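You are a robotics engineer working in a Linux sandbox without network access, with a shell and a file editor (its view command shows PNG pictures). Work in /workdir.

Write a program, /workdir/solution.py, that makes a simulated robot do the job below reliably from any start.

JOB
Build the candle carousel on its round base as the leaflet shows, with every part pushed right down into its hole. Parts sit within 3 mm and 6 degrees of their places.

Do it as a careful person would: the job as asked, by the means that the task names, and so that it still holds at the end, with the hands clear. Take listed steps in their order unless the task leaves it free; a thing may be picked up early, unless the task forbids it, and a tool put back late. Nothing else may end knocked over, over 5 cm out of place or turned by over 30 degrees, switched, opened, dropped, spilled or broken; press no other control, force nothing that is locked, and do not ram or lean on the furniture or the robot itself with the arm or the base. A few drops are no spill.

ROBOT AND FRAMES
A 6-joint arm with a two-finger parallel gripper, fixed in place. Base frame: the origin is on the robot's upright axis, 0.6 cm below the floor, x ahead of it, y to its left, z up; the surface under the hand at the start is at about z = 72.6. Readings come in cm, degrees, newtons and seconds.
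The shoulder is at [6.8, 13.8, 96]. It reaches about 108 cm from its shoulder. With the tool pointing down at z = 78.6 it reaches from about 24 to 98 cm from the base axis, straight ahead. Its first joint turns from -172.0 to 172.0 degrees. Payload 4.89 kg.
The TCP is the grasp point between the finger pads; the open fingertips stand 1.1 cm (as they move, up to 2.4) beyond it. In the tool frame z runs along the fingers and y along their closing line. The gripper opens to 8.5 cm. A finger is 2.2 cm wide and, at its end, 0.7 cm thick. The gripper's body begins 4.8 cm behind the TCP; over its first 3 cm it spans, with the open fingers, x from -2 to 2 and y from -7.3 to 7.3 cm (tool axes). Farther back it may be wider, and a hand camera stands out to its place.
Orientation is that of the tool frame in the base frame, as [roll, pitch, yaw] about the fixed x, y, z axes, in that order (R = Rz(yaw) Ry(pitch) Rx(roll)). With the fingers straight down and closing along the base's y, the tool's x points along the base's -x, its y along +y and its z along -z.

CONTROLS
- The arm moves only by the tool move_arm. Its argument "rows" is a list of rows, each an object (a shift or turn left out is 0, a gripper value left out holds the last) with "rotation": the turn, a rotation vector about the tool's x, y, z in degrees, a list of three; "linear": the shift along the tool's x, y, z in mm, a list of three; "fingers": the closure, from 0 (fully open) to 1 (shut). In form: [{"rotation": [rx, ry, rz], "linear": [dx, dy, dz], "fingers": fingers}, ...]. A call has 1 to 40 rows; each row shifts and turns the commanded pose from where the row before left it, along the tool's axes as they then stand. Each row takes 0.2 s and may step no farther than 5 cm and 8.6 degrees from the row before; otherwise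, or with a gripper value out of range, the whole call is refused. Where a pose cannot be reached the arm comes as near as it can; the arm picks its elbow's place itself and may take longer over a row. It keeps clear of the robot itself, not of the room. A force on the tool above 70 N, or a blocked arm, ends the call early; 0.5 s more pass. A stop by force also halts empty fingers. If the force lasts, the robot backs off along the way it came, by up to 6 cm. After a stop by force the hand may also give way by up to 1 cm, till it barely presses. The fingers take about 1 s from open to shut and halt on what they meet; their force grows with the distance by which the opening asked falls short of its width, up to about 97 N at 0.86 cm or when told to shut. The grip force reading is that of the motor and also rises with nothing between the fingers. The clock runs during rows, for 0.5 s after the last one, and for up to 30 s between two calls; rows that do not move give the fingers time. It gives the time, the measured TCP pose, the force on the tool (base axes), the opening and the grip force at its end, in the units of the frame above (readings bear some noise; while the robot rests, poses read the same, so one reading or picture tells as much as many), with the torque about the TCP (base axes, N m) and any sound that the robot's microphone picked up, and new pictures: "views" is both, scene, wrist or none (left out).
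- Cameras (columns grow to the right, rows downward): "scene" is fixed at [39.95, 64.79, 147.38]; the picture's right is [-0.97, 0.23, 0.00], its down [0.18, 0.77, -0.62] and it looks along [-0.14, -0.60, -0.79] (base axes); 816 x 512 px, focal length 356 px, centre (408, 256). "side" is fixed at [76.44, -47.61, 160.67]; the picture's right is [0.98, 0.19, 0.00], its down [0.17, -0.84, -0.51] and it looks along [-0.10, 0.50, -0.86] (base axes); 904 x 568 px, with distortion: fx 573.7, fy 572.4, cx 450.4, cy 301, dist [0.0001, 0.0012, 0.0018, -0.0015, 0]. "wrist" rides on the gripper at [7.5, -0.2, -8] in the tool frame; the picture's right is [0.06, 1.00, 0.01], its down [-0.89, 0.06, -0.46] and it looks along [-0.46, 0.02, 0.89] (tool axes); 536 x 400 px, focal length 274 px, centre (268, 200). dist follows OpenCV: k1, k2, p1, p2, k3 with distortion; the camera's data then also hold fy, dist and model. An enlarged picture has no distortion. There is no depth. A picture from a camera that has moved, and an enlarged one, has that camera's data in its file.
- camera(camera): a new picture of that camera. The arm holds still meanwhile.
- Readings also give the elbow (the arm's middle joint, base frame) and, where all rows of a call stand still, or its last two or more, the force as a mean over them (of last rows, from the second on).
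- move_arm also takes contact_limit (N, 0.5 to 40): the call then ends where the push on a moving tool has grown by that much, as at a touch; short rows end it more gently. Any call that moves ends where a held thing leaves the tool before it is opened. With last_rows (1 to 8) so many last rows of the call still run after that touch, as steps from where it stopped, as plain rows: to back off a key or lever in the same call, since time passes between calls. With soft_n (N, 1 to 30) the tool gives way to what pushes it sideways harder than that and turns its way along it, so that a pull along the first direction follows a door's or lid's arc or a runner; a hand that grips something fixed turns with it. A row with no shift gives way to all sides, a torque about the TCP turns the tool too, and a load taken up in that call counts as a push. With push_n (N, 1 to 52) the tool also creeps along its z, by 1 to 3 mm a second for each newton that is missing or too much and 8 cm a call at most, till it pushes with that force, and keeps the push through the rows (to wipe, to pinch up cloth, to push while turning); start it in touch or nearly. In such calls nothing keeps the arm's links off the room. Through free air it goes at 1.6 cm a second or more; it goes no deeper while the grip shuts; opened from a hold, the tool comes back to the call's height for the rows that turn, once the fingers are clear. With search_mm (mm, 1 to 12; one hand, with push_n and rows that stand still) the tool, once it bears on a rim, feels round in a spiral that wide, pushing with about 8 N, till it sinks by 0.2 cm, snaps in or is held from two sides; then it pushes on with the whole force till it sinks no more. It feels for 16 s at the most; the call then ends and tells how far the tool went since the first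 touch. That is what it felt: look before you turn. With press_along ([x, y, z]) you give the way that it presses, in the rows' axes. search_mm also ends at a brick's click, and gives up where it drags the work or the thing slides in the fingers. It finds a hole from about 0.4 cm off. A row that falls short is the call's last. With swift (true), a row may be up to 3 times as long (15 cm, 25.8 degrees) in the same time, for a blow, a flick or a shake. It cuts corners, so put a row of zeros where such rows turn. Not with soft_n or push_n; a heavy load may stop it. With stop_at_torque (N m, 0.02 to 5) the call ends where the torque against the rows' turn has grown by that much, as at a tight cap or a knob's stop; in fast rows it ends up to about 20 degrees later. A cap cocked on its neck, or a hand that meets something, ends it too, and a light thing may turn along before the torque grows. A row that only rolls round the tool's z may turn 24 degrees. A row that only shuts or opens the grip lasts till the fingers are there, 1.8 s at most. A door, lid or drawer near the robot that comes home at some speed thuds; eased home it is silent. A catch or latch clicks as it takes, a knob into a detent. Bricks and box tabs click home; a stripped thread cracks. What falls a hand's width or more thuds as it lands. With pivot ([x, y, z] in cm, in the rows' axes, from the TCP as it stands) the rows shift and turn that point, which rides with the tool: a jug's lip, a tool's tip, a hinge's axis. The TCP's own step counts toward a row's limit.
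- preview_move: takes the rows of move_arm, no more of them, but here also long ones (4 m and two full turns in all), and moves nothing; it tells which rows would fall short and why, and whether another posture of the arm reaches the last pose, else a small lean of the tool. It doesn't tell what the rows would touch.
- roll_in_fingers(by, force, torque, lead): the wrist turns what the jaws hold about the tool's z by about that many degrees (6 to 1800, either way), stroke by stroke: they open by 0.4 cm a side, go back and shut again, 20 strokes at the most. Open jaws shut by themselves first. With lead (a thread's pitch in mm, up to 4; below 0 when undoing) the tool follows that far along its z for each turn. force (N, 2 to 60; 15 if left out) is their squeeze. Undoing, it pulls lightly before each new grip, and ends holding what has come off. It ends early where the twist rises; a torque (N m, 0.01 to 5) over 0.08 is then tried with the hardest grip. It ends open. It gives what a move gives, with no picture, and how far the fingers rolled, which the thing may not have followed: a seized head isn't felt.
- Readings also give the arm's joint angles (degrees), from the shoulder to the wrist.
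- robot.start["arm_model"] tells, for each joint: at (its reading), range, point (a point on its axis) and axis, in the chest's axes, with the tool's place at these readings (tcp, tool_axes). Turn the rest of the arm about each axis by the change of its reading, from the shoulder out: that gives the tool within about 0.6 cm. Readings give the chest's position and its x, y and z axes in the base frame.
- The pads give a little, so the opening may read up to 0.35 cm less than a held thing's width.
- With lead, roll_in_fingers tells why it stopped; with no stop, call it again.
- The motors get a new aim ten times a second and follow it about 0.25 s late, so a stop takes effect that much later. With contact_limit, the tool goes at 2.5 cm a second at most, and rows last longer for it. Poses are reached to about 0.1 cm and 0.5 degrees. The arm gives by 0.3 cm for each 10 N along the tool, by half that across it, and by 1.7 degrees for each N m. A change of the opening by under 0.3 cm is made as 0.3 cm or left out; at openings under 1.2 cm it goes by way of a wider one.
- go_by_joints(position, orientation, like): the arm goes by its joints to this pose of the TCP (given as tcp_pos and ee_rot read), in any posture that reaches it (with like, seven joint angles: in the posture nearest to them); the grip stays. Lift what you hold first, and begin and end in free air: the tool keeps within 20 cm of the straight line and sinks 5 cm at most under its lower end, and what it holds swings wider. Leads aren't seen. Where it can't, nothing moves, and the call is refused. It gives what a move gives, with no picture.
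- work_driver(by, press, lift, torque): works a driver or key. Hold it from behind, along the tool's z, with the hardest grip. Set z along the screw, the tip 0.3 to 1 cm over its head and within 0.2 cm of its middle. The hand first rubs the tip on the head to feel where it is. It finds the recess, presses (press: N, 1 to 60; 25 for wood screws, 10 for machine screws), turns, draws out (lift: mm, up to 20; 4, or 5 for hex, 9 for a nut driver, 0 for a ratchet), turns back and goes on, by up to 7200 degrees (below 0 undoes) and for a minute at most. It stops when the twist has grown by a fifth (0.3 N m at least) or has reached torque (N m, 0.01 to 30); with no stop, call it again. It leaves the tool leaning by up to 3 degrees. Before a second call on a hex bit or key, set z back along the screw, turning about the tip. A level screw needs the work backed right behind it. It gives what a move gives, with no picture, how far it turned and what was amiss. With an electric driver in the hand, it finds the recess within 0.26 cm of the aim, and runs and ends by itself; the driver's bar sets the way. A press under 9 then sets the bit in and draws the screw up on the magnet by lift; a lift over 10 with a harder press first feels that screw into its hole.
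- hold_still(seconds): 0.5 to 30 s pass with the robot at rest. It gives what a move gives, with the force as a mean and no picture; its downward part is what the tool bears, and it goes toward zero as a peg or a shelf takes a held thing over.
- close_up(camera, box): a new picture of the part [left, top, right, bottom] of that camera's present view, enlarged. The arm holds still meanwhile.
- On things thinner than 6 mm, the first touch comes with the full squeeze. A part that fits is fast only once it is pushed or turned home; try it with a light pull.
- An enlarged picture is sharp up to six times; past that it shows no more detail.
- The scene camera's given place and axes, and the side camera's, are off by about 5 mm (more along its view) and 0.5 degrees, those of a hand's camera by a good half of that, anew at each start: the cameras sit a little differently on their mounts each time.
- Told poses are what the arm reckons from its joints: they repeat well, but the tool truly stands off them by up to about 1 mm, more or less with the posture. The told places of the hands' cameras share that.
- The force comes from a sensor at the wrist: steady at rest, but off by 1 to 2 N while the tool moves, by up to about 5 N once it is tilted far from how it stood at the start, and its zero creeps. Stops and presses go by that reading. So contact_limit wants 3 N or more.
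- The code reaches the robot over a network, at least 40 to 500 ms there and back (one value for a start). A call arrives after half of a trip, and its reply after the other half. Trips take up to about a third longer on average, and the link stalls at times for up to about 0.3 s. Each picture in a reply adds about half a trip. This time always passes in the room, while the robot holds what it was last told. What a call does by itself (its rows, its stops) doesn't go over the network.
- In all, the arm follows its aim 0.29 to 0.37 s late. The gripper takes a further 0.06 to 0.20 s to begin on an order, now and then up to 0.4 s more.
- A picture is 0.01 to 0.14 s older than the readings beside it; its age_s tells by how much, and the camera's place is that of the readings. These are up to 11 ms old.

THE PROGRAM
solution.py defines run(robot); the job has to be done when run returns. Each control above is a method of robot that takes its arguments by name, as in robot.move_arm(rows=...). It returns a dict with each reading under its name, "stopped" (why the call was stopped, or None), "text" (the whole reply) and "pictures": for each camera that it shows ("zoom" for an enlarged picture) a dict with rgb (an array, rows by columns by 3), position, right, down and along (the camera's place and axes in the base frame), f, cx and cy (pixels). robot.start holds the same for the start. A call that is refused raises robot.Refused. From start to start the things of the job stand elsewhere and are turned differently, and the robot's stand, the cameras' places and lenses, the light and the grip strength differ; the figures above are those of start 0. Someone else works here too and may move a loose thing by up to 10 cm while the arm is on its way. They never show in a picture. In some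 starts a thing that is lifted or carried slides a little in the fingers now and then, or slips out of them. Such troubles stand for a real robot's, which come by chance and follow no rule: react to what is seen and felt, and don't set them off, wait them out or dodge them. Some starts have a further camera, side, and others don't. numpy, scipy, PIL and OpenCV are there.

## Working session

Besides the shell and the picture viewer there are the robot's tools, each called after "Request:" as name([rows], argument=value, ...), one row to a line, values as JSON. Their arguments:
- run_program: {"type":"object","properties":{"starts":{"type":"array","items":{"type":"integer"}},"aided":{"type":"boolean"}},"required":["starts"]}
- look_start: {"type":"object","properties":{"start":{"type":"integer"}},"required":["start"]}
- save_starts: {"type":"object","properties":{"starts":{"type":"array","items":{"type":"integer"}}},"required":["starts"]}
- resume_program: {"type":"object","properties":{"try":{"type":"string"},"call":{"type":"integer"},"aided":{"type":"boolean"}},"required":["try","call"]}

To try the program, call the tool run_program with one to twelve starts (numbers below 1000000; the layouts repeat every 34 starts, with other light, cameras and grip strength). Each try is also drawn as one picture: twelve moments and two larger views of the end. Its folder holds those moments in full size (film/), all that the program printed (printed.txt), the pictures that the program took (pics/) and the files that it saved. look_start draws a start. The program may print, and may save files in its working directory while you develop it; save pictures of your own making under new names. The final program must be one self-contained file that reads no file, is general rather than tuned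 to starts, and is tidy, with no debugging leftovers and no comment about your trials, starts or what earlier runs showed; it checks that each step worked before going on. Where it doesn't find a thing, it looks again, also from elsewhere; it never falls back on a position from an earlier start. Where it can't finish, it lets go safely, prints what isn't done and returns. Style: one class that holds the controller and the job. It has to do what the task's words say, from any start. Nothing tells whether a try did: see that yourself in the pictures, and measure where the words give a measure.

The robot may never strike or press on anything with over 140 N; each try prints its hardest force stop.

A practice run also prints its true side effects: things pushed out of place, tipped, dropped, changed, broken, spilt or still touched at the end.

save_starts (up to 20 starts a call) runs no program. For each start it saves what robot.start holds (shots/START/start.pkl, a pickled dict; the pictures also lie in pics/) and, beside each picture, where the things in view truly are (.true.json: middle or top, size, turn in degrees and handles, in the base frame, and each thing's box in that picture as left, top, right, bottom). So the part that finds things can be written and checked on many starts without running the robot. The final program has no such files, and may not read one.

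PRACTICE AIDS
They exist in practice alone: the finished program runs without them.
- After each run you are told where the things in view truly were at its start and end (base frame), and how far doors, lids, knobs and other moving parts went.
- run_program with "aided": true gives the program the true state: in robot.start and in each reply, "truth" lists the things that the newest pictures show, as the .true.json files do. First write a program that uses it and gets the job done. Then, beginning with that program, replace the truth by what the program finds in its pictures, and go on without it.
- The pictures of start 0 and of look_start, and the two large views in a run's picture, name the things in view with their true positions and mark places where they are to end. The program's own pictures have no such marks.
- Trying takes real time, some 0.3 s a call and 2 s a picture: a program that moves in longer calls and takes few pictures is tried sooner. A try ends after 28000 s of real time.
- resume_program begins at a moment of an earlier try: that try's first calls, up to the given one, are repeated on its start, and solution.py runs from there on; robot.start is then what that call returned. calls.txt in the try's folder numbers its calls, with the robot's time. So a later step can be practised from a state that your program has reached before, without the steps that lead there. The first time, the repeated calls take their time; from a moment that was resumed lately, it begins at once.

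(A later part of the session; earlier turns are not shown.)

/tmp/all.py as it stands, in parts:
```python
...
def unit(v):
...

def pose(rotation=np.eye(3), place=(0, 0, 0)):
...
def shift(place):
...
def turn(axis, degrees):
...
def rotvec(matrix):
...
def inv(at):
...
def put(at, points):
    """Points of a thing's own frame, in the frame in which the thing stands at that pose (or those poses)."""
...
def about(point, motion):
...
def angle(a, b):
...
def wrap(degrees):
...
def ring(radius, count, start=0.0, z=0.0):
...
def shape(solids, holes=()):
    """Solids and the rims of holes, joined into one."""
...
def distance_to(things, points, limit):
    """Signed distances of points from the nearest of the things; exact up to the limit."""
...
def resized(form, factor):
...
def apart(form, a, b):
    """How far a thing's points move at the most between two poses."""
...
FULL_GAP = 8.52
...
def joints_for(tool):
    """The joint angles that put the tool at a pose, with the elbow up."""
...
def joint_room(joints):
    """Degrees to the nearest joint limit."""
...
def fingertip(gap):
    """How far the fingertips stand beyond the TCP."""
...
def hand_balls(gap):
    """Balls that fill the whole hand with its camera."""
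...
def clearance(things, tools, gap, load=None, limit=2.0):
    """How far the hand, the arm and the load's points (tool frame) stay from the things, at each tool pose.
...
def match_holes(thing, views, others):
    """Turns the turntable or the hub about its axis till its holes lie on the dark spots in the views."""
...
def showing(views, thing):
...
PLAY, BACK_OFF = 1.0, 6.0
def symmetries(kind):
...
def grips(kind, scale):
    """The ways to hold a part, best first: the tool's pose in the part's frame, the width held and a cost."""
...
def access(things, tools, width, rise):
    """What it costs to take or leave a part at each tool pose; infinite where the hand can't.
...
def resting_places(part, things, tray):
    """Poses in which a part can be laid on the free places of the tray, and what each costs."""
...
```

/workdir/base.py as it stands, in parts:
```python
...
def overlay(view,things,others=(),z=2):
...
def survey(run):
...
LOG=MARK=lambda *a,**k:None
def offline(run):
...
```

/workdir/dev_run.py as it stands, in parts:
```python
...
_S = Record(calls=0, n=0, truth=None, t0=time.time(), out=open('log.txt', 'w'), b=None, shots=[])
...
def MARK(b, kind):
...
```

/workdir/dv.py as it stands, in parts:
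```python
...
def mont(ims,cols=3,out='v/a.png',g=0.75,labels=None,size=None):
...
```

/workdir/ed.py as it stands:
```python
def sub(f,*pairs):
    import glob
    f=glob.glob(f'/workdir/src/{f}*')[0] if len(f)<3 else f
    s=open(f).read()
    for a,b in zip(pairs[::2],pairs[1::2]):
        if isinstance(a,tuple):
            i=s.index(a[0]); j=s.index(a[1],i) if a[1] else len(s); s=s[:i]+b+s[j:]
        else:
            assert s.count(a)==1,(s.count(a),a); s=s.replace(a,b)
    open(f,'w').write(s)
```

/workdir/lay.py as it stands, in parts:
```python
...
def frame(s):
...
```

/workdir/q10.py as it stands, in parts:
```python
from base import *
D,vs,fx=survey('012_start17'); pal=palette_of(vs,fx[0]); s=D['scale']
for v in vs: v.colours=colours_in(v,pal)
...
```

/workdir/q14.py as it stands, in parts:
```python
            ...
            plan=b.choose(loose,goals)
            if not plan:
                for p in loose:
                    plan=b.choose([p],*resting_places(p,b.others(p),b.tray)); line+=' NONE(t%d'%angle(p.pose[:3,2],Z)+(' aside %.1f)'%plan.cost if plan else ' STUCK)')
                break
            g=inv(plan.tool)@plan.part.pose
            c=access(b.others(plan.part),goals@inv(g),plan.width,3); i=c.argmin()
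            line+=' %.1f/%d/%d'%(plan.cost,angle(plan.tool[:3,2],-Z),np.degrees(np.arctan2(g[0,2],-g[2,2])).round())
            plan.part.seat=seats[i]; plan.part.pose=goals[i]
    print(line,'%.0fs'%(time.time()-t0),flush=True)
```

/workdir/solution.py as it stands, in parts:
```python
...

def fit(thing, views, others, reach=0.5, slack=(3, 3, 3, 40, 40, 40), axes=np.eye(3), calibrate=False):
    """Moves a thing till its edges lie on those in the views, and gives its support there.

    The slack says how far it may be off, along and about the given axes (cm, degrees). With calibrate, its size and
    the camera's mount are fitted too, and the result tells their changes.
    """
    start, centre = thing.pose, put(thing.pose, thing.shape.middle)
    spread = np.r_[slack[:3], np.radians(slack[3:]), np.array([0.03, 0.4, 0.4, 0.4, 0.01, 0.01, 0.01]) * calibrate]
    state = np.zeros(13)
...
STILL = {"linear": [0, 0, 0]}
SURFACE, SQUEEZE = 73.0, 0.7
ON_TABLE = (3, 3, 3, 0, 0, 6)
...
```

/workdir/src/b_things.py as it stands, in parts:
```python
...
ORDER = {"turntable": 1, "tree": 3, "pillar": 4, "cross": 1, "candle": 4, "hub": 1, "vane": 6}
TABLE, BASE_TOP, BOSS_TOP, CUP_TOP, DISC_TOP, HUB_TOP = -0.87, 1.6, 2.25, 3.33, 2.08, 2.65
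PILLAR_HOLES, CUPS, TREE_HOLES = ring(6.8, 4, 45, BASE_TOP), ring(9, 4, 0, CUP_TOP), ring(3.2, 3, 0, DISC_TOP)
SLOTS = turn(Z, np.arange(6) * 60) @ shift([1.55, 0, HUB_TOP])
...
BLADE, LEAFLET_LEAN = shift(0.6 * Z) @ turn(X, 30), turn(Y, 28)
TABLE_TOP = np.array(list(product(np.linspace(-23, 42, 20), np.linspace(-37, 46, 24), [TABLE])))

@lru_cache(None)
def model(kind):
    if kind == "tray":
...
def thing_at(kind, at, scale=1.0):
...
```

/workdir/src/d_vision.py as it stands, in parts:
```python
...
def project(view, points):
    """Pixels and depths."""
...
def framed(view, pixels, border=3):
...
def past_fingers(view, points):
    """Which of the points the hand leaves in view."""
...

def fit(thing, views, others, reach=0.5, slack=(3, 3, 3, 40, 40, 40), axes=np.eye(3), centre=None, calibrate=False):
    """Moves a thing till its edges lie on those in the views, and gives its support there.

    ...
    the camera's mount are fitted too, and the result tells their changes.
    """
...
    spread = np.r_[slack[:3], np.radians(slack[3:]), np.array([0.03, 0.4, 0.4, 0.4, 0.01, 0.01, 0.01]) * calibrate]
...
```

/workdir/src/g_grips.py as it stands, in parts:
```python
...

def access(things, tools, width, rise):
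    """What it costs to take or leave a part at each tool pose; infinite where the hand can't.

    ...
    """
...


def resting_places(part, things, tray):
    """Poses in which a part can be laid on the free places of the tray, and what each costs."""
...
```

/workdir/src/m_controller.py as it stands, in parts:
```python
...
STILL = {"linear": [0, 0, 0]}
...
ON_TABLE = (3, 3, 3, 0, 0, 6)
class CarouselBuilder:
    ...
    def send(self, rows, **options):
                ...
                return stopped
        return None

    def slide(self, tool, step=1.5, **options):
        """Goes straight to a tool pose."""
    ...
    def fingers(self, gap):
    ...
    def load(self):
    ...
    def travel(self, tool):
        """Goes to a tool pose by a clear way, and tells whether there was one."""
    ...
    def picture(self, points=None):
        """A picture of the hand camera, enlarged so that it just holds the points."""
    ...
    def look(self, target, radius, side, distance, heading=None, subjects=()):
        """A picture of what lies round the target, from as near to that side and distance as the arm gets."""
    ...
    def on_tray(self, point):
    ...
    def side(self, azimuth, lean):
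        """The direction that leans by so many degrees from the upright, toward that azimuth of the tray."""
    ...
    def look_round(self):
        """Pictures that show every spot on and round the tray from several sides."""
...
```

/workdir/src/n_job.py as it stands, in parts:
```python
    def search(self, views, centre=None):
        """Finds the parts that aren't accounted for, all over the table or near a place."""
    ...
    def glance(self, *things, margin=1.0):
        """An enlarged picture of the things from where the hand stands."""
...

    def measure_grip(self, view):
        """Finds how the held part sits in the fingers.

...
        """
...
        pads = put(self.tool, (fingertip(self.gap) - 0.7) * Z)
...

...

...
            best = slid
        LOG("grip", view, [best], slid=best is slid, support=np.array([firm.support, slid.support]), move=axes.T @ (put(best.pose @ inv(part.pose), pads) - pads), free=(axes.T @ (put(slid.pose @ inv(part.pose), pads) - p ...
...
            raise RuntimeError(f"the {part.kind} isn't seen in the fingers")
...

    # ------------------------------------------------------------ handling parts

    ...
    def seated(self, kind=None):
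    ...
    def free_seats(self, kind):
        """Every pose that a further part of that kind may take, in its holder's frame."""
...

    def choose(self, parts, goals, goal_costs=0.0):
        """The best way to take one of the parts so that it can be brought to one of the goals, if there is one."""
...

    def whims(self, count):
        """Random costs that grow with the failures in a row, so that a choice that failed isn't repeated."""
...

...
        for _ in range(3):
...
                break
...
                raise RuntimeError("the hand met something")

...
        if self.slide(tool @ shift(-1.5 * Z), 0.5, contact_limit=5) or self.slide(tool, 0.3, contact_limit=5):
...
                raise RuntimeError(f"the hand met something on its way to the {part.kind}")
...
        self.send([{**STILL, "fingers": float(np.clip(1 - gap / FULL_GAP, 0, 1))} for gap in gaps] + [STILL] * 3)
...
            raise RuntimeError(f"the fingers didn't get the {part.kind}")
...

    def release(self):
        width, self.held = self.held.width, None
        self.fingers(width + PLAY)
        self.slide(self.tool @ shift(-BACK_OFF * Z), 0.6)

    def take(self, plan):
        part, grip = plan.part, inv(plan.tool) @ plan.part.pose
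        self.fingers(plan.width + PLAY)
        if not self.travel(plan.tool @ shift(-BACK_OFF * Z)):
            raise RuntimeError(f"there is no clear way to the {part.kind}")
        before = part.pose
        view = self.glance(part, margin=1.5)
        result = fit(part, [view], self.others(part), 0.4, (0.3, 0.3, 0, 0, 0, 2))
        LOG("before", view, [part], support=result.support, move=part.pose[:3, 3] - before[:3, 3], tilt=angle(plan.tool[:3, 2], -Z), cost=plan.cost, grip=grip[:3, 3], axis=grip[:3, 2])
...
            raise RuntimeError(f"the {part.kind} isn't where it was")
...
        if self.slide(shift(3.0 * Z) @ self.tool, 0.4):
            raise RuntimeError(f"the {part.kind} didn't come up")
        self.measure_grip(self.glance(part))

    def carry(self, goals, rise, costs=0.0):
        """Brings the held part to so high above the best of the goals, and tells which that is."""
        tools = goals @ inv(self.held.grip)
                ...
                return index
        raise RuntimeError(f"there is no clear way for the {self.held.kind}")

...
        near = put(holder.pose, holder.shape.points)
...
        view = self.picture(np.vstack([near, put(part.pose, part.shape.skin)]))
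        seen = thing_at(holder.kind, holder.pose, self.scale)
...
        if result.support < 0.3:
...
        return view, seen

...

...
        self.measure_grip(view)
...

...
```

Request:
resume_program(try="013_start7", call=305, aided=true)

```text
start 7: the program ran to its end; ended at 517 s after 37 calls; force stops 0; side effects: carousel cross is still touched; picture: runs/015_start7/film.png
truly, at the start (base frame, cm): carousel turntable middle [75.4, 29.8, 82.5], turned -40.0 degrees; small turned tree middle [22.5, 32.3, 74.7], turned 165.0 degrees; small turned tree middle [47.1, 11.7, 74.7], turned -150.0 degrees; small turned tree middle [68.4, 45.3, 74.7], turned -60.0 degrees; turned pillar middle [78.5, 20.5, 80.5], turned -40.0 degrees; turned pillar middle [82.4, 25.1, 80.5], turned 48.0 degrees; turned pillar middle [82.5, 17.1, 80.5], turned 25.0 degrees; turned pillar middle [86.4, 21.7, 80.5], turned 80.0 degrees; carousel cross middle [68.5, 7.6, 73.1], turned -177.0 degrees; thin candle middle [34.7, 31.6, 76.4], turned -108.0 degrees; thin candle middle [38.1, 35.6, 76.4], turned 10.0 degrees; thin candle middle [46.5, 49.2, 76.4], turned 89.0 degrees; thin candle middle [49.6, 53.2, 76.4], turned 79.0 degrees; vane hub middle [53.7, 13.0, 74.6], turned -115.0 degrees; wooden vane middle [18.0, 41.3, 74.0], turned -16.0 degrees; wooden vane middle [29.4, 42.1, 74.7], turned 140.0 degrees
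truly, at the end (base frame, cm): carousel turntable middle [56.2, 32.9, 83.3], turned -10.0 degrees; small turned tree middle [55.6, 29.9, 77.9], turned -38.0 degrees; small turned tree middle [53.8, 34.9, 77.9], turned -75.0 degrees; small turned tree middle [59.0, 33.9, 77.9], turned 3.0 degrees; turned pillar middle [55.6, 39.4, 80.5], turned 39.0 degrees; turned pillar middle [49.6, 32.4, 80.5], turned 83.0 degrees; turned pillar middle [62.7, 33.4, 80.5], turned 58.0 degrees; turned pillar middle [56.7, 26.4, 80.5], turned 129.0 degrees; carousel cross middle [56.2, 32.9, 89.7], turned -175.0 degrees; thin candle middle [34.7, 31.6, 76.4], turned -108.0 degrees; thin candle middle [38.1, 35.6, 76.4], turned 10.0 degrees; thin candle middle [46.5, 49.2, 76.4], turned 89.0 degrees; thin candle middle [49.7, 53.2, 76.4], turned 79.0 degrees; vane hub middle [53.7, 13.0, 74.6], turned -115.0 degrees; wooden vane middle [18.0, 41.3, 74.0], turned -16.0 degrees; wooden vane middle [29.4, 42.1, 74.7], turned 140.0 degrees
grip force 46.9
[0.01 0.01 6.32] [ 0.02 -0.37 -0.09] [0.05, -0.02, -0.03]
[0.01 0.04 6.11] [ 0.63 -0.2   0.37] [0.04, 0.1, 0.0]
[0.03 0.03 6.01] [ 1.02 -0.58  0.12] [0.1, 0.14, -0.01]
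[-0.    0.03  5.77] [ 1.11 -0.07  0.22] [0.04, 0.23, -0.03]
[0.02 0.03 5.69] [0.73 0.26 0.9 ] [-0.05, 0.15, -0.04]
[0.02 0.03 5.68] [0.75 0.34 3.36] [-0.09, 0.19, -0.03]
[0.03 0.03 5.68] [0.56 0.19 7.66] [-0.09, 0.3, -0.02]
[0.05 0.03 5.67] [ 0.3   0.07 10.05] [-0.12, 0.38, -0.02]
[0.06 0.05 4.84] [-0.76 -0.3   9.94] [-0.05, 0.22, -0.01]
[0.07 0.02 4.02] [-0.26 -0.71 10.24] [0.06, 0.28, 0.01]
[0.1  0.01 3.24] [-0.08  0.17  9.78] [-0.13, 0.32, 0.02]
[0.05 0.01 2.38] [-0.07 -0.76  9.38] [0.07, 0.27, 0.02]
[0.05 0.01 2.38] [-0.02 -0.67  5.92] [[56.2, 32.9, 83.1]]
[ 0.02 -0.01  2.41] [ 0.17 -0.45  0.8 ] [[56.2, 32.9, 83.1]]
[0.01 0.02 2.61] [-0.56 -0.21 -0.23] [[56.2, 32.9, 83.3]]
Traceback (most recent call last):
  File "solution.py", line 1379, in run
    b.build()
    ~~~~~~~^^
  File "solution.py", line 1329, in build
    self.add(kind)
    ~~~~~~~~^^^^^^
  File "solution.py", line 1321, in add
    self.insert()
    ~~~~~~~~~~~^^
  File "solution.py", line 1403, in _insert
    raise RuntimeError('x')
RuntimeError: x
```

```bash
cd /workdir && cat > e1.py <<'E'
from ed import sub
sub('b',('SEATS = {','BLADE, LEAFLET_LEAN'),'''# For each part: what holds it and where, how deep it goes in, the depth that shows it has entered, and the push (N).
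SEATS = {kind: Record(holder=holder, at=at, depth=depth, entered=entered, push=push) for
         kind, holder, at, depth, entered, push in [
             ("turntable", "tray", shift((BOSS_TOP - 1.32) * Z) @ turn(Z, np.arange(4) * 90), 1.32, 0.6, 10),
             ("tree", "turntable", shift(TREE_HOLES - 0.7 * Z), 0.7, 0.42, 8),
             ("pillar", "tray", shift(PILLAR_HOLES - 1.3 * Z), 1.3, 0.6, 12),
             ("cross", "tray", shift([14.57 * Z]) @ turn(Z, 45), 6.36, 0.22, 22),
             ("candle", "tray", shift(CUPS - 1.56 * Z), 1.56, 0.35, 16),
             ("hub", "turntable", shift([18.35 * Z]), 1.65, 0.6, 12),
             ("vane", "hub", SLOTS, 1.3, 0.7, 7)]}
''')
sub('m','SURFACE, SQUEEZE = 73.0, 0.7','SURFACE, SQUEEZE = 73.0, 1.3')
sub('n',('    def measure_grip','    # ------------------------------------------------------------ handling'),'''    def measure_grip(self, view):
        """Finds how the held part sits in the fingers.

        One picture tells little of the distance along the line of sight, so that is kept unless the part has slid.
        """
        part, closing = self.held, self.tool[:3, 1]
        pads = put(self.tool, (fingertip(self.gap) - 0.7) * Z)
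        across = unit(np.cross(closing, pads - view.eye[:3, 3]))
        axes = np.stack([across, closing, np.cross(across, closing)], 1)

        def tried(start, depth):
            trial = thing_at(part.kind, start, self.scale)
            trial.support = fit(trial, [view], self.others(), 0.4, (0.5, 0.1, depth, 2, 8, 2), axes, centre=pads).support
            trial.moved = apart(part.shape, trial.pose, part.pose)
            return trial

        best = firm = tried(part.pose, 0)
        slid = max((tried(shift(sag * across) @ about(pads, turn(closing, tip)) @ part.pose, 0.3)
                    for sag, tip in product((0, -0.6, 0.6, -1.2, 1.2), (0, -12, 12, -28, 28))),
                   key=lambda trial: trial.support - 0.02 * trial.moved)
        if abs((put(firm.pose @ inv(part.pose), pads) - pads) @ across) > 0.15 or slid.support > firm.support + 0.1:
            best = slid
        LOG("grip", view, [best], slid=best is slid, support=np.array([firm.support, slid.support]), move=axes.T @ (put(best.pose @ inv(part.pose), pads) - pads), free=(axes.T @ (put(slid.pose @ inv(part.pose), pads) - pads))[2], turn=np.degrees(axes.T @ rotvec(best.pose @ inv(part.pose))))
        if best.support < 0.25:
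            raise RuntimeError(f"the {part.kind} isn't seen in the fingers")
        part.pose, part.grip = best.pose, inv(self.tool) @ best.pose
        return best.moved

''',('    def take','    def carry'),'''    def grasp(self, part, tool, width):
        """From a little way back along the fingers, closes them on a part."""
        if self.slide(tool @ shift(-1.5 * Z), 0.5, contact_limit=5) or self.slide(tool, 0.3, contact_limit=5):
            if np.linalg.norm(self.tool[:3, 3] - tool[:3, 3]) > 0.25:
                raise RuntimeError(f"the hand met something on its way to the {part.kind}")
        gaps = width + np.array([0.6 * PLAY, 0.2 * PLAY, -0.2, -SQUEEZE])
        self.send([{**STILL, "fingers": float(np.clip(1 - gap / FULL_GAP, 0, 1))} for gap in gaps] + [STILL] * 3)
        LOG("shut", error=(inv(tool) @ self.tool)[:3, 3], gap=self.gap - width, force=self.force, squeeze=_S.last["grip_force"])
        if not -0.4 < self.gap - width < 0.3:
            raise RuntimeError(f"the fingers didn't get the {part.kind}")
        self.held, part.grip, part.width = part, inv(self.tool) @ part.pose, width

    def release(self):
        width, self.held = self.held.width, None
        self.fingers(width + PLAY)
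        self.slide(self.tool @ shift(-BACK_OFF * Z), 0.6)

    def take(self, plan):
        part, grip = plan.part, inv(plan.tool) @ plan.part.pose
        self.fingers(plan.width + PLAY)
        if not self.travel(plan.tool @ shift(-BACK_OFF * Z)):
            raise RuntimeError(f"there is no clear way to the {part.kind}")
        before = part.pose
        view = self.glance(part, margin=1.5)
        result = fit(part, [view], self.others(part), 0.4, (0.3, 0.3, 0, 0, 0, 2))
        LOG("before", view, [part], support=result.support, move=part.pose[:3, 3] - before[:3, 3], tilt=angle(plan.tool[:3, 2], -Z), cost=plan.cost, grip=grip[:3, 3], axis=grip[:3, 2])
        if result.support < 0.33 or apart(part.shape, part.pose, before) > 0.5:
            raise RuntimeError(f"the {part.kind} isn't where it was")
        self.grasp(part, part.pose @ inv(grip), plan.width)
        if self.slide(shift(3.0 * Z) @ self.tool, 0.4):
            raise RuntimeError(f"the {part.kind} didn't come up")
        self.measure_grip(self.glance(part))

''',('    def sight','    def add'),'''    def sight(self, part, holder):
        """A picture of a part at or over its seat, and what takes the part as that picture shows it."""
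        near = put(holder.pose, holder.shape.points)
        near = near[(np.linalg.norm((near - part.pose[:3, 3])[:, :2], axis=1) < 8) & (near[:, 2] < part.pose[2, 3] + 3)]
        view = self.picture(np.vstack([near, put(part.pose, part.shape.skin)]))
        seen = thing_at(holder.kind, holder.pose, self.scale)
        others = self.others(holder, part) + [part]
        slack = (0.2, 0.2, 0.1, 0, 0, 0.3) if holder is self.tray else (0.2, 0.2, 0.05, 0.5, 0.5, 10)
        result = fit(seen, [view], others, 0.4, slack)
        LOG("holder", view, [seen, part], support=result.support, move=seen.pose[:3, 3] - holder.pose[:3, 3], turn=np.degrees(rotvec(seen.pose @ inv(holder.pose))))
        if result.support < 0.3:
            raise RuntimeError(f"the {holder.kind} isn't where it was")
        if holder is not self.tray:
            self.move_with(holder, seen.pose @ inv(holder.pose))
        return view, seen

    def move_with(self, holder, motion):
        """Notes that a part has moved, and with it all that it carries."""
        holder.pose = motion @ holder.pose
        for part in self.seated():
            if SEATS[part.kind].holder == holder.kind:
                self.move_with(part, motion)

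    def aim(self, seat):
        """From pictures taken just over the seat, the tool poses at which the held part enters and is home."""
        part, holder, depth = self.held, self.holder(self.held.kind), SEATS[self.held.kind].depth * self.scale
        aside = {"cross": 3.0, "hub": 3.5}.get(part.kind, 0)
        self.settle(shift((depth + 0.8) * Z) @ holder.pose @ seat @ inv(part.grip) @ shift(aside * Y), 0.3)
        view, seen = self.sight(part, holder)
        self.measure_grip(view)
        home = seen.pose @ seat
        entry = shift(depth * Z) @ home
        if part.kind == "cross":
            entry[:2, 3] = put(self.sight(part, self.holder("hub"))[1].pose, 20 * self.scale * Z)[:2]
        self.settle(shift(0.6 * Z) @ entry @ inv(part.grip), 1.0)
        return entry @ inv(part.grip), home @ inv(part.grip)

    def enter(self, seat):
        """Lowers the held part gently till it is in its hole, and gives the tool pose at which it will be home."""
        kind = self.held.kind
        for spread in (0.12, 0.24):
            entry, home = self.aim(seat)
            ray = self.held.pose[:3, 3] - (self.tool @ self.lens)[:3, 3]
            nudges = [0 * Z, *ring(spread, 6, np.degrees(np.arctan2(ray[1], ray[0])))[[3, 0, 2, 5, 4, 1]]]
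            for count, nudge in enumerate(nudges):
                self.settle(shift(nudge + 0.3 * Z) @ entry, 0.06)
                self.send([STILL] * 2)
                self.weight = self.force
                self.slide(shift(nudge - (min(SEATS[kind].depth, 1.7) + 0.1) * Z) @ entry, 0.2, contact_limit=4)
                sunk = entry[2, 3] - self.tool[2, 3]
                LOG("down", nudge=nudge, off=self.tool[:3, 3] - entry[:3, 3], force=self.force - self.weight)
                if sunk > SEATS[kind].entered:
                    return home
                if count == 0:
                    nudges.insert(1, np.clip(sunk * ray / ray[2], -0.4, 0.4) * [1, 1, 0])
                self.slide(shift(0.5 * Z) @ self.tool, 0.3)
        raise RuntimeError(f"the {kind} doesn't find its hole")

    def press(self, home, push):
        """Pushes the held part home, and takes the load off it again."""
        if self.tool[2, 3] > home[2, 3] + 2:
            self.slide(home, 0.4, contact_limit=min(push + 8, 40))
        for _ in range(5):
            height = self.tool[2, 3]
            self.send([STILL] * 5, push_n=push, press_along=(-self.tool[2, :3]).tolist())
            LOG("push", off=self.tool[:3, 3] - home[:3, 3], force=self.force - self.weight)
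            if self.tool[2, 3] > height - 0.05 or self.tool[2, 3] < home[2, 3] - 0.3:
                break
        self.slide(shift(np.clip((self.force - self.weight) * [0.015, 0.015, 0.04], -0.3, 2)) @ self.tool, 0.3)

    def is_home(self, part, seat):
        """Looks at a part that has just been let go, and tells whether it is right down in its hole."""
        part.pose = self.holder(part.kind).pose @ seat @ turn(Y, 4.0 * (part.kind == "vane"))
        view, holder = self.sight(part, self.holder(part.kind))
        trials = [thing_at(part.kind, shift(rise * Z) @ part.pose, self.scale)
                  for rise in np.arange(0, SEATS[part.kind].depth, 0.6)]
        supports = [fit(trial, [view], self.others(part), 0.4, (0.003, 0.003, 0.5, 2, 2, 2), centre=trial.pose[:3, 3]).support
                    for trial in trials]
        part.pose = trials[np.argmax(supports - 0.03 * np.sign(range(len(trials))))].pose
        off = inv(holder.pose @ seat) @ part.pose
        LOG("seated", view, [part], support=np.array(supports), off=off[:3, 3], turn=np.degrees(rotvec(off)))
        if max(supports) < 0.33 or angle(off[:3, 2], Z) > 10:
            raise RuntimeError(f"the {part.kind} didn't stay in its hole")
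        return off[2, 3] < 0.22

    def insert(self):
        part, fitting = self.held, SEATS[self.held.kind]
        seats = self.free_seats(part.kind)
        for _ in range(3):
            seat = seats[self.carry(self.holder(part.kind).pose @ seats, fitting.depth + 2)]
            if self.measure_grip(self.glance(part)) < 0.5:
                break
        home = self.enter(seat)
        grip = part.grip
        for push in np.minimum(fitting.push * np.array([1, 1.7, 2.6]), 52):
            if not self.held:
                self.grasp(part, part.pose @ inv(grip), part.width)
            self.press(home, float(push))
            self.release()
            if self.is_home(part, seat):
                part.seat = seat
                return
        raise RuntimeError(f"the {part.kind} doesn't go right down")

''',('    def settle','    def grasp'),'''    def settle(self, tool, within):
        """Brings the tool gently to a pose close by."""
        for _ in range(3):
            if np.linalg.norm((self.tool[:3, 3] - tool[:3, 3]) * [1, 1, 0.3]) < within:
                break
            if self.slide(tool, 0.5, contact_limit=6):
                raise RuntimeError("the hand met something")

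''')
sub('d','axes=np.eye(3), calibrate=False):','axes=np.eye(3), centre=None, calibrate=False):','    start, centre = thing.pose, put(thing.pose, thing.shape.middle)','    start, centre = thing.pose, put(thing.pose, thing.shape.middle) if centre is None else centre')
E
python3 e1.py; cat > q15.py <<'E'
from base import *
ims=[]
for run in sys.argv[1:]:
    b=offline(run); D,vs,fx=survey(run)
    for p in b.parts:
        if angle(p.pose[:3,2],Z)<8: continue
        res={}
        for g in grips(p.kind,b.scale):
            tools=p.pose@symmetries(p.kind)@g.tool; c=access(b.others(p),tools,g.width,3).min()
            G=inv(g.tool); lean=int(round(np.degrees(np.arctan2(np.hypot(*g.tool[:2,2])*np.sign(-g.tool[0,2]) if p.kind=='vane' else G[0,2],-g.tool[2,2]))))
            if np.isfinite(c): res[lean]=min(res.get(lean,99),round(float(c),1))
        own=inv(b.tray.pose)@p.pose
        print(run[4:],p.kind,own[:3,3].round(1),Rotation.from_matrix(own[:3,:3]).as_euler('xyz',degrees=True).round(),' '.join(f'{k}:{v}' for k,v in sorted(res.items())))
        if not any(abs(k)<=40 for k in res):
            c=put(p.pose,p.shape.middle); vv=[v for v in vs if framed(v,project(v,c)[0],40) and past_fingers(v,c[None])[0]]
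            for v in vv[-2:]:
                ims.append(cv2.getRectSubPix(overlay(v,[p],b.others(p),2),(300,300),tuple(2*project(v,c)[0])))
mont(ims,6,size=(250,250))
E
OMP_NUM_THREADS=1 python3 q15.py 012_start{2,13,15,17,22,26,28,31}
```

```text
start2 vane [19.8 10.2  0.3] [163.  -0. -84.] 
start2 vane [22.4 29.1  0.3] [ -29.    3. -179.] -20:0.6 -10:0.4 0:0.3 10:0.5 20:0.7 30:1.1
start13 vane [20.4 33.3  0.1] [ -55.    1. -121.] 
start13 vane [-22.7  32.    0.4] [-31.  10.  51.] -20:1.1 -10:0.7
start15 vane [-0.9 26.7  1.2] [-31.   9.  -8.] 30:2.0
start15 vane [13.2 25.5  1.2] [-30.  15. -11.] -60:3.4
start15 vane [ 9.  38.2  0.4] [-30.  10. -18.] 
start15 vane [15.6 20.3  1. ] [-50.   9. -86.] 
start15 vane [-17.5  32.6   2.3] [-31.  22.  89.] 
start17 turntable [ 16.7 -18.3   4.1] [-106.   29. -114.] 
start17 tree [-13.7  -3.2   0.7] [-45.  60. -51.] -100:1.4 -90:0.6 -80:0.2 -70:0.0 -60:0.1 -50:0.4 -40:0.8 -30:1.5 30:1.6 40:0.8 50:0.4 60:0.1 70:0.0 80:0.2 90:0.6 100:1.4
start17 vane [-6.1 17.7  1.2] [-30.   9. -15.] 
start17 vane [16.5 -1.9  0.4] [-11.   5.  94.] -30:2.0 -20:0.7 -10:0.3 0:0.3 10:0.7 20:1.9
start17 vane [11.9 32.3  3.8] [-37.  31.  18.] -70:0.8 -60:0.6
start22 vane [-6.1 18.   1.2] [-30.   9. -16.] 10:2.3
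start22 vane [13.8 32.1  1.2] [-29.  15. -41.] 
start26 vane [22.5 28.2  0.3] [ -30.    3. -164.] 10:0.6 20:0.9 30:2.6
start26 vane [-21.1  30.3   0.4] [-30.   4. -86.] 
start28 turntable [  7.8 -17.2   0.1] [  14.    7. -116.] -80:2.3 -70:1.5 -60:0.8 -50:0.5 -40:0.2 -30:0.1 -20:0.0 -10:0.0 0:0.1 10:0.0 20:0.0 30:0.1 40:0.2 50:0.5 60:0.8 70:1.2 80:2.2
start28 vane [-23.   11.6   0.5] [ -7.   6. -80.] 30:1.7 40:1.5
start31 tree [-20.2   0.7   1.7] [163.  65. -18.] -140:3.0 -130:1.0 -120:0.4 -110:0.3 -100:0.7 -90:1.8 -80:2.1 80:2.1 90:1.8 100:0.7 110:0.3 120:0.4 130:1.0 140:3.0
start31 vane [20.4 31.6  0.4] [ -30.    3. -146.] 0:0.5 10:0.5 20:0.7 30:1.0
start31 vane [-14.7  29.7   1.3] [-30.   0.  94.] -40:2.0 10:1.1 20:1.0
start31 vane [-15.1  26.1   1.3] [ -29.   16. -174.] 
```

View /workdir/v/a.png

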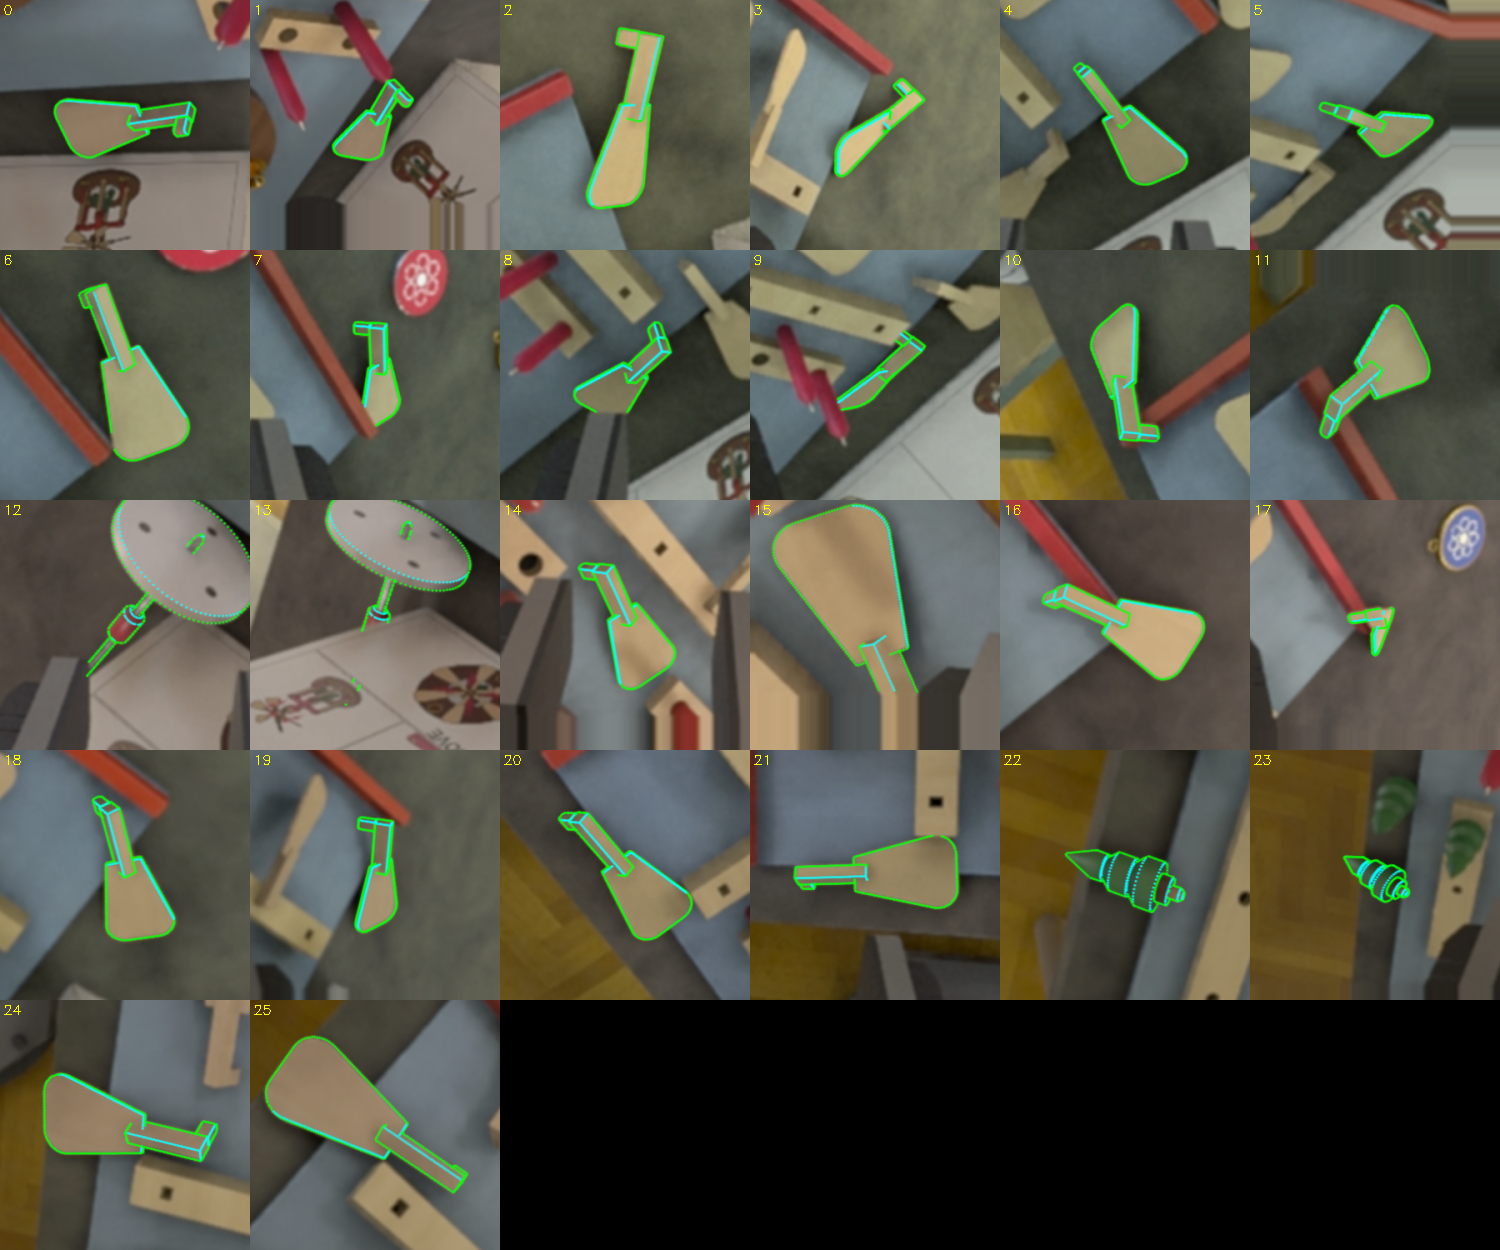

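```bash
cd /workdir && OMP_NUM_THREADS=1 python3 - <<'E'
from base import *
import json
for a in (0,34,2,36):
    f=glob.glob(f'shots/{a}/pics/*scene*.true.json')[0]; T=json.load(open(f)); T=T['things'] if isinstance(T,dict) else T
    print(a,[(t['name'][-4:],*np.round(t['centre'][:2]).astype(int).tolist()) for t in T if t['name'] in('small turned tree','vane hub','wooden vane','carousel turntable')])
b=offline('012_start17'); p=[p for p in b.parts if p.kind=='turntable'][0]; L=b.fixed[2]
print(put(inv(b.tray.pose)@L.pose,[[0,-21.1,0],[0,21.1,0]]),put(inv(b.tray.pose)@p.pose,np.outer([0,5,9.9,20],Z)*b.scale),put(p.pose,np.outer([0,5,9.9,20],Z)*b.scale), b.side(270,90))
best=[]
for g in grips('turntable',b.scale):
    tools=p.pose@symmetries(p.kind)@g.tool
    for t in tools[angle(tools[:,:3,2],-Z)<70]:
        best.append((clearance(b.others(p),t[None],g.width+1)[0],joint_room(joints_for(t)),g.width,angle(t[:3,2],-Z),*joints_for(t)))
best=np.array(best); print(best[np.argsort(-best[:,0])[:4]].round(1)); ok=best[best[:,1]>3]; print(ok[np.argsort(-ok[:,0])[:4]].round(1))
E
```

```text
0 [('able', 87, -4), ('tree', 58, -11), ('tree', 52, -8), ('tree', 59, 20), (' hub', 64, -11), ('vane', 41, 14), ('vane', 37, 28)]
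34 [('able', 87, -4), ('tree', 58, -11), ('tree', 52, -7), ('tree', 59, 21), (' hub', 64, -11), ('vane', 41, 14), ('vane', 37, 28)]
2 [('able', 79, 28), ('tree', 32, 23), ('tree', 46, 16), ('tree', 52, 15), (' hub', 60, 9), ('vane', 27, 35), ('vane', 30, 39)]
36 [('able', 79, 28), ('tree', 32, 23), ('tree', 46, 16), ('tree', 52, 15), (' hub', 60, 9), ('vane', 27, 35), ('vane', 30, 39)]
[[ 22.58  -18.688  -0.87 ]
 [ 21.357  23.494  -0.87 ]] [[ 16.75  -18.256   4.061]
 [ 21.14  -19.518   2.92 ]
 [ 25.442 -20.754   1.802]
 [ 34.311 -23.302  -0.503]] [[ 88.72   14.857  77.465]
 [ 93.006  16.438  76.324]
 [ 97.205  17.988  75.206]
 [105.861  21.183  72.901]] [ 0.592 -0.806  0.   ]
[[  0.3 -14.    1.5  42.9  -7.7  90.2   0.   78.   48.6 -18.9]
 [  0.3 -14.    1.5  42.9  -7.7  90.2   0.   78.   48.6 161.1]
 [  0.3 -14.    1.5  32.4  -3.   87.1   0.   62.4  68.3 -24.3]
 [  0.3 -14.    1.5  32.4  -3.   87.1   0.   62.4  68.3 155.7]]
[[  0.2  25.2   1.5  31.5  -5.3  71.6  39.2 116.7  59.  -12.5]
 [ -0.8   6.2   1.5  16.    1.6  67.8  45.2 128.4  85.3 161.8]
 [ -0.8  31.2   1.5  16.    1.6  67.8  45.2 128.4  85.3 -18.2]
 [ -0.8  28.2   1.5  20.9  -2.   69.2  42.2 122.2  72.1 -15. ]]
```

```bash
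cd /workdir && cat > e1.py <<'E'
from ed import sub
sub('g',('@lru_cache(None)\ndef grips','def access'),'''def holds_of(kind):
    """Where a part can be held (x, z, skew about x, width, cost), the hand's best lean, and how deep the tips go."""
    skewed = [(1.95, 0.6, skew, 0.79 * np.cos(np.radians(skew)) + 1.17 * abs(np.sin(np.radians(skew))), cost)
              for skew, cost in [(-25, 3), (25, 3), (-45, 3), (45, 3), (-90, 1), (90, 1)]]
    return {"turntable": ([(0, 9.9, 0, 1.6, 0), (0, 17.5, 0, 0.59, 1.5), (0, 14, 0, 0.59, 1.5), (0, 6.5, 0, 0.59, 2),
                           (4, 1.7, 90, 0.76, 1)], 30, (1.5, 0.7)),
            "tree": ([(0, 1.75, 0, 2.6, 0)], -20, (0.7, 0.45, 0.25)),
            "pillar": ([(0, 10, 0, 1.8, 0), (0, 12.9, 0, 1.8, 0.3), (0, 7.5, 0, 1.8, 0.5)], 20, (1.7, 1.1, 0.6, 0.2)),
            "cross": ([(2.8, 0.5, 0, 2.18, 0), (3.6, 0.5, 0, 2.18, 0.5), (5, 0.5, 0, 2.18, 2)], 0, (0.3, 0.15)),
            "candle": ([(0, 5.8, 0, 1.4, 0), (0, 4.5, 0, 1.4, 0.3)], 10, (1.3, 0.8, 0.4, 0)),
            "hub": ([(0, 1.4, 0, 4.72, 0)], 0, (0.9, 0.5, 0.1)),
            "vane": ([(0.8, 0.6, 0, 0.79, 0.2), (1.3, 0.6, 0, 0.79, 0), (1.85, 0.6, 0, 0.79, 0.6), *skewed], 0,
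                     (0.6, 0.35, 0.1))}[kind]


@lru_cache(None)
def grips(kind, scale):
    """The ways to hold a part, best first, with the tool's pose in the part's frame.

    A skewed grip only serves to move the part elsewhere, unless the part turns square as the fingers close.
    """
    (holds, best_lean, depths), part, found = holds_of(kind), [thing_at(kind, np.eye(4), scale)], []
    rolls = (0, 180) if kind in ("cross", "vane") else (0,)
    azimuths = range(0, 360 // len(symmetries(kind)), 15) if kind in ("turntable", "hub") else (0,)
    for (x, z, skew, width, cost), lean, depth, roll in product(holds, range(-180, 180, 10), depths, rolls):
        if skew and (lean % 20 or depth < 0.3):
            continue
        tool, square = (shift(np.array([x, 0, z]) * scale) @ turn(X, np.array([skew, 0])) @ turn(Y, 180 + lean)
                        @ turn(Z, roll) @ shift((depth - fingertip(width * scale)) * Z))
        balls = hand_balls(round(width * scale + 0.7, 1))
        centres = put(tool @ shift(-np.arange(0, BACK_OFF)[:, None] * Z), balls[:, :3])
        if np.min(distance_to(part, centres, 5.0) - balls[:, 3]) > 0.22:
            cost += abs(wrap(lean - best_lean)) / 30 + 2 * (1 - depth / depths[0]) + roll / 90
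            found += [Record(tool=turn(Z, azimuth) @ tool, square=square, skew=skew, width=width * scale, cost=cost)
                      for azimuth in azimuths]
    return sorted(found, key=lambda grip: grip.cost)


''',('def resting_places',None),'''def resting_places(kind, things, tray):
    """Poses in which a part can be let go on the free places of the tray, and what each costs."""
    form = resized(model(kind), tray.shape.scale)
    cells = np.stack(np.meshgrid(np.arange(-20, 17.0), np.arange(-34, 35.0), [0.7]), -1)[:, :, 0] * form.scale
    free = distance_to(things, put(tray.pose, cells), 1.0) > 0.55
    room, spots = ndimage.distance_transform_edt(np.pad(free, 1))[1:-1, 1:-1], []
    for _ in range(2):
        spots.append((cells.reshape(-1, 3)[room.argmax()] * [1, 1, 0], max(form.radius + 2 - room.max(), 0)))
        room[np.linalg.norm(cells - spots[-1][0], axis=2) < 12] = 0
    if kind == "vane":
        lies = [turn(Y, pitch) @ turn(X, roll) for pitch, roll in product((12, 45), (-90, -60, -30, 0, 25))]
        lies = [(lie, angle((lie @ BLADE)[:3, 2], Z) / 10) for lie in lies] + [(turn(Y, 5) @ turn(X, 150), 16)]
    elif kind in ("cross", "hub"):
        lies = [(np.eye(4), 0), (turn(Y, 90), 8), (turn(Y, 180), 16)]
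    else:
        lies = [(turn(Y, {"turntable": 104, "tree": 100}.get(kind, 90)) @ turn(Z, roll), 0) for roll in (0, 180)]
    poses, costs = [], []
    for (spot, crowding), (lie, cost), yaw in product(spots, lies, range(0, 360, 30)):
        points = put(lie, form.skin)
        middle = np.r_[(points.min(0) + points.max(0))[:2] / 2, points[:, 2].min() - 0.1]
        poses.append(tray.pose @ shift(spot) @ turn(Z, yaw) @ shift(-middle) @ lie)
        costs.append(crowding + cost)
    clear = distance_to(things, put(shift(0.5 * Z) @ poses, form.skin), 1.0).min(1) > 0.45
    return np.array(poses)[clear], np.array(costs)[clear]
''')
sub('n',('    def choose','    def whims'),'''    def choose(self, parts, goals, goal_costs=None):
        """The best way to take one of the parts to one of the goals: seats, or resting places with their costs."""
        kind, best = parts[0].kind, Record(cost=np.inf, part=None)
        rise, extra = (SEATS[kind].depth + 2, 0.0) if goal_costs is None else (2.0, goal_costs - goal_costs.min())
        for grip in grips(kind, self.scale):
            if grip.cost >= best.cost or grip.skew and goal_costs is None:
                continue
            for part in parts:
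                others, tools = self.others(part), part.pose @ symmetries(kind) @ grip.tool
                costs = grip.cost + access(others, tools, grip.width, 3.0) + self.whims(len(tools)) + self.whims(1)
                if costs.min() < best.cost:
                    costs += np.min(extra + access(others, goals @ grip.tool, grip.width, rise))
                if costs.min() < best.cost:
                    best = Record(cost=costs.min(), part=part, tool=tools[costs.argmin()], grip=grip)
        return best if best.part else None

''','''        if not -0.4 < self.gap - width < 0.3:
            raise RuntimeError(f"the fingers didn't get the {part.kind}")
        self.held, part.grip, part.width = part, inv(self.tool) @ part.pose, width
''','''        if not (0.45 if part.kind == "vane" else width - 0.35) < self.gap < width + 0.3:
            self.fingers(max(self.gap, width) + PLAY)
            raise RuntimeError(f"the fingers didn't get the {part.kind}")
        self.held, part.grip, part.width = part, inv(self.tool) @ part.pose, self.gap
''','self.fingers(plan.width + PLAY)','self.fingers(plan.grip.width + PLAY)','''    def take(self, plan):
''','''    def take(self, plan):
        """Picks a part up, and tells whether it sits squarely in the fingers."""
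''','''        self.grasp(part, part.pose @ inv(grip), plan.width)
''','''        self.grasp(part, part.pose @ inv(grip), plan.grip.width)
        squared = plan.grip.skew and self.gap < plan.grip.width - 0.3
        if squared:
            part.grip = inv(plan.grip.square)
''','''didn't come up")
        self.measure_grip(self.glance(part))
''','''didn't come up")
        self.measure_grip(self.glance(part))
        return squared or not plan.grip.skew
''','''and tells which that is."""''','''and tells which that is, if it gets to any."""''',
'''        raise RuntimeError(f"there is no clear way for the {self.held.kind}")
''','''        return None
''',('''        for _ in range(3):
            seat = seats[self.carry''','        grip = part.grip'),'''        for _ in range(3):
            index = self.carry(self.holder(part.kind).pose @ seats, fitting.depth + 2)
            if index is None:
                raise RuntimeError(f"the {part.kind} can't be put in as it is held")
            if self.measure_grip(self.glance(part)) < 0.5:
                break
        seat = seats[index]
        home = self.enter(seat)
''',('    def add',None),'''    def lay_down(self):
        """Lays the held part on a free place of the tray, and finds it there again."""
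        part = self.held
        places, costs = resting_places(part.kind, self.others(), self.tray)
        index = self.carry(places, 2.0, costs)
        if index is None:
            raise RuntimeError(f"there is no way to lay the {part.kind} down")
        self.slide(shift(-0.15 * Z) @ places[index] @ inv(part.grip), 0.25, contact_limit=3)
        self.release()
        self.parts = [other for other in self.parts if other is not part]
        spot = put(part.pose, part.shape.middle)
        spot[2] = self.tray.pose[2, 3]
        views = [self.look(spot, 13, self.side(azimuth, 28), 30) for azimuth in (90, 180, 270, 0)]
        self.search(views, spot)
        LOG("laid", views[-1], self.parts[-1:], cost=costs[index], parts=len(self.parts))

    def add(self, kind):
        """Puts one more part of the kind in, or else lays one where it is easier to take."""
        loose = [part for part in self.parts if part.kind == kind and part.seat is None]
        if not loose:
            raise RuntimeError(f"a {kind} is missing")
        plan = (self.choose(loose, self.holder(kind).pose @ self.free_seats(kind))
                or self.choose(loose, *resting_places(kind, self.others(), self.tray)))
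        if not plan:
            raise RuntimeError(f"no {kind} can be taken")
        if self.take(plan):
            self.insert()
        else:
            self.lay_down()

    def recover(self):
        """Gets the hand clear and empty, and finds out afresh where everything is."""
        if self.held and abs(self.gap - self.held.width) < 0.3:
            self.slide(shift(1.5 * Z) @ self.tool, 0.4, contact_limit=10)
            self.lay_down()
            return
        self.held = None
        self.fingers(max(self.gap + 0.4, 1.3))
        self.slide(self.tool @ shift(-4 * Z), 0.6, contact_limit=10)
        self.review(self.look_round() + self.look_at_carousel())

    def look_at_carousel(self):
        top = max([put(part.pose, part.shape.skin)[:, 2].max() for part in self.seated()] + [self.on_tray(4 * Z)[2]])
        height = top - self.tray.pose[2, 3]
        return [self.look(self.on_tray(height / 2 * Z), 17, self.side(azimuth, 50), 38) for azimuth in (100, 155, 205, 260)]

    def review(self, views):
        """Checks all parts against the views, and searches for those that are no longer where they were."""
        for part in list(self.parts):
            match_holes(part, views, self.others(part))
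            result = fit(part, showing(views, part), self.others(part), 0.4)
            LOG("review", kind=part.kind, support=result.support, samples=result.samples)
            if result.support < 0.33 and result.samples > 60:
                self.parts = [other for other in self.parts if other is not part]
        self.search(views)

    def build(self):
        if not self.parts:
            self.survey()
        for kind, count in ORDER.items():
            while len(self.seated(kind)) < count:
                MARK(self, kind)
                done = len(self.seated())
                try:
                    self.add(kind)
                except RuntimeError as trouble:
                    print(trouble)
                    LOG("TROUBLE", what=str(trouble))
                    self.recover()
                self.failures = 0 if len(self.seated()) > done else self.failures + 1
                if self.failures > 5:
                    return
''')
sub('q14.py',('            if not plan:','            g=inv'),'''            if not plan:
                for p in loose:
                    P,C=resting_places(kind,b.others(),b.tray); plan=b.choose([p],P,C); line+=' NONE(t%d'%angle(p.pose[:3,2],Z)
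                    if plan:
                        i=(C+access(b.others(p),P@plan.grip.tool,plan.grip.width,2)).argmin(); line+=' aside %.1f skew %d tilt %d lie %.1f)'%(plan.cost,plan.grip.skew,angle(plan.tool[:3,2],-Z),C[i])
                    else: line+=' STUCK)'
                    p.seat=b.free_seats(kind)[0]; p.pose=b.holder(kind).pose@p.seat
                break
''','plan.width,3','plan.grip.width,3',"            line+=' %.1f","            if plan.cost>3: line+=' %.1f")
E
python3 e1.py; export OMP_NUM_THREADS=1 OPENBLAS_NUM_THREADS=1; (python3 q14.py 012_start{2,6,7,13,15} & python3 q14.py 012_start{17,22,26,28,31}; wait)
```

```text
012_start2  | turn | tree | pill | cros | cand | hub | vane 5.1/33/-20 NONE(t163 STUCK) 8s
012_start17  | turn NONE(t104 aside 3.5 skew 90 tilt 42 lie 4.9) | tree NONE(t69 aside 3.1 skew 0 tilt 6 lie 0.0) | pill | cros | cand | hub | vane NONE(t31 aside 3.5 skew 25 tilt 10 lie 1.2) NONE(t11 aside 5.1 skew 25 tilt 20 lie 1.2) NONE(t46 aside 4.6 skew 0 tilt 38 lie 1.2) 12s
012_start6  | turn | tree 3.3/20/-20 | pill | cros | cand | hub | vane 7.8/48/-30 9s
012_start22  | turn | tree | pill | cros | cand | hub | vane 4.5/35/10 NONE(t32 aside 3.6 skew 25 tilt 15 lie 1.2) NONE(t6 STUCK) 8s
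012_start7  | turn | tree | pill | cros | cand | hub | vane 3.9/37/30 9s
012_start26  | turn | tree | pill | cros | cand | hub | vane NONE(t30 aside 3.7 skew 25 tilt 6 lie 1.2) NONE(t29 aside 4.9 skew 25 tilt 6 lie 1.2) 8s
012_start13  | turn | tree | pill | cros | cand | hub | vane 3.7/30/-10 NONE(t54 STUCK) 8s
012_start28  | turn | tree | pill | cros | cand | hub | vane 3.1/3/0 3.4/17/10 7s
012_start15  | turn | tree | pill | cros | cand | hub | vane 5.6/49/30 NONE(t33 aside 3.7 skew 25 tilt 15 lie 1.2) NONE(t31 aside 3.3 skew 25 tilt 10 lie 1.2) NONE(t50 aside 3.5 skew 25 tilt 26 lie 1.2) NONE(t37 aside 7.1 skew 25 tilt 5 lie 1.2) 9s
012_start31  | turn | tree NONE(t114 aside 4.3 skew 0 tilt 15 lie 0.0) | pill | cros | cand | hub | vane NONE(t32 STUCK) 7s
```

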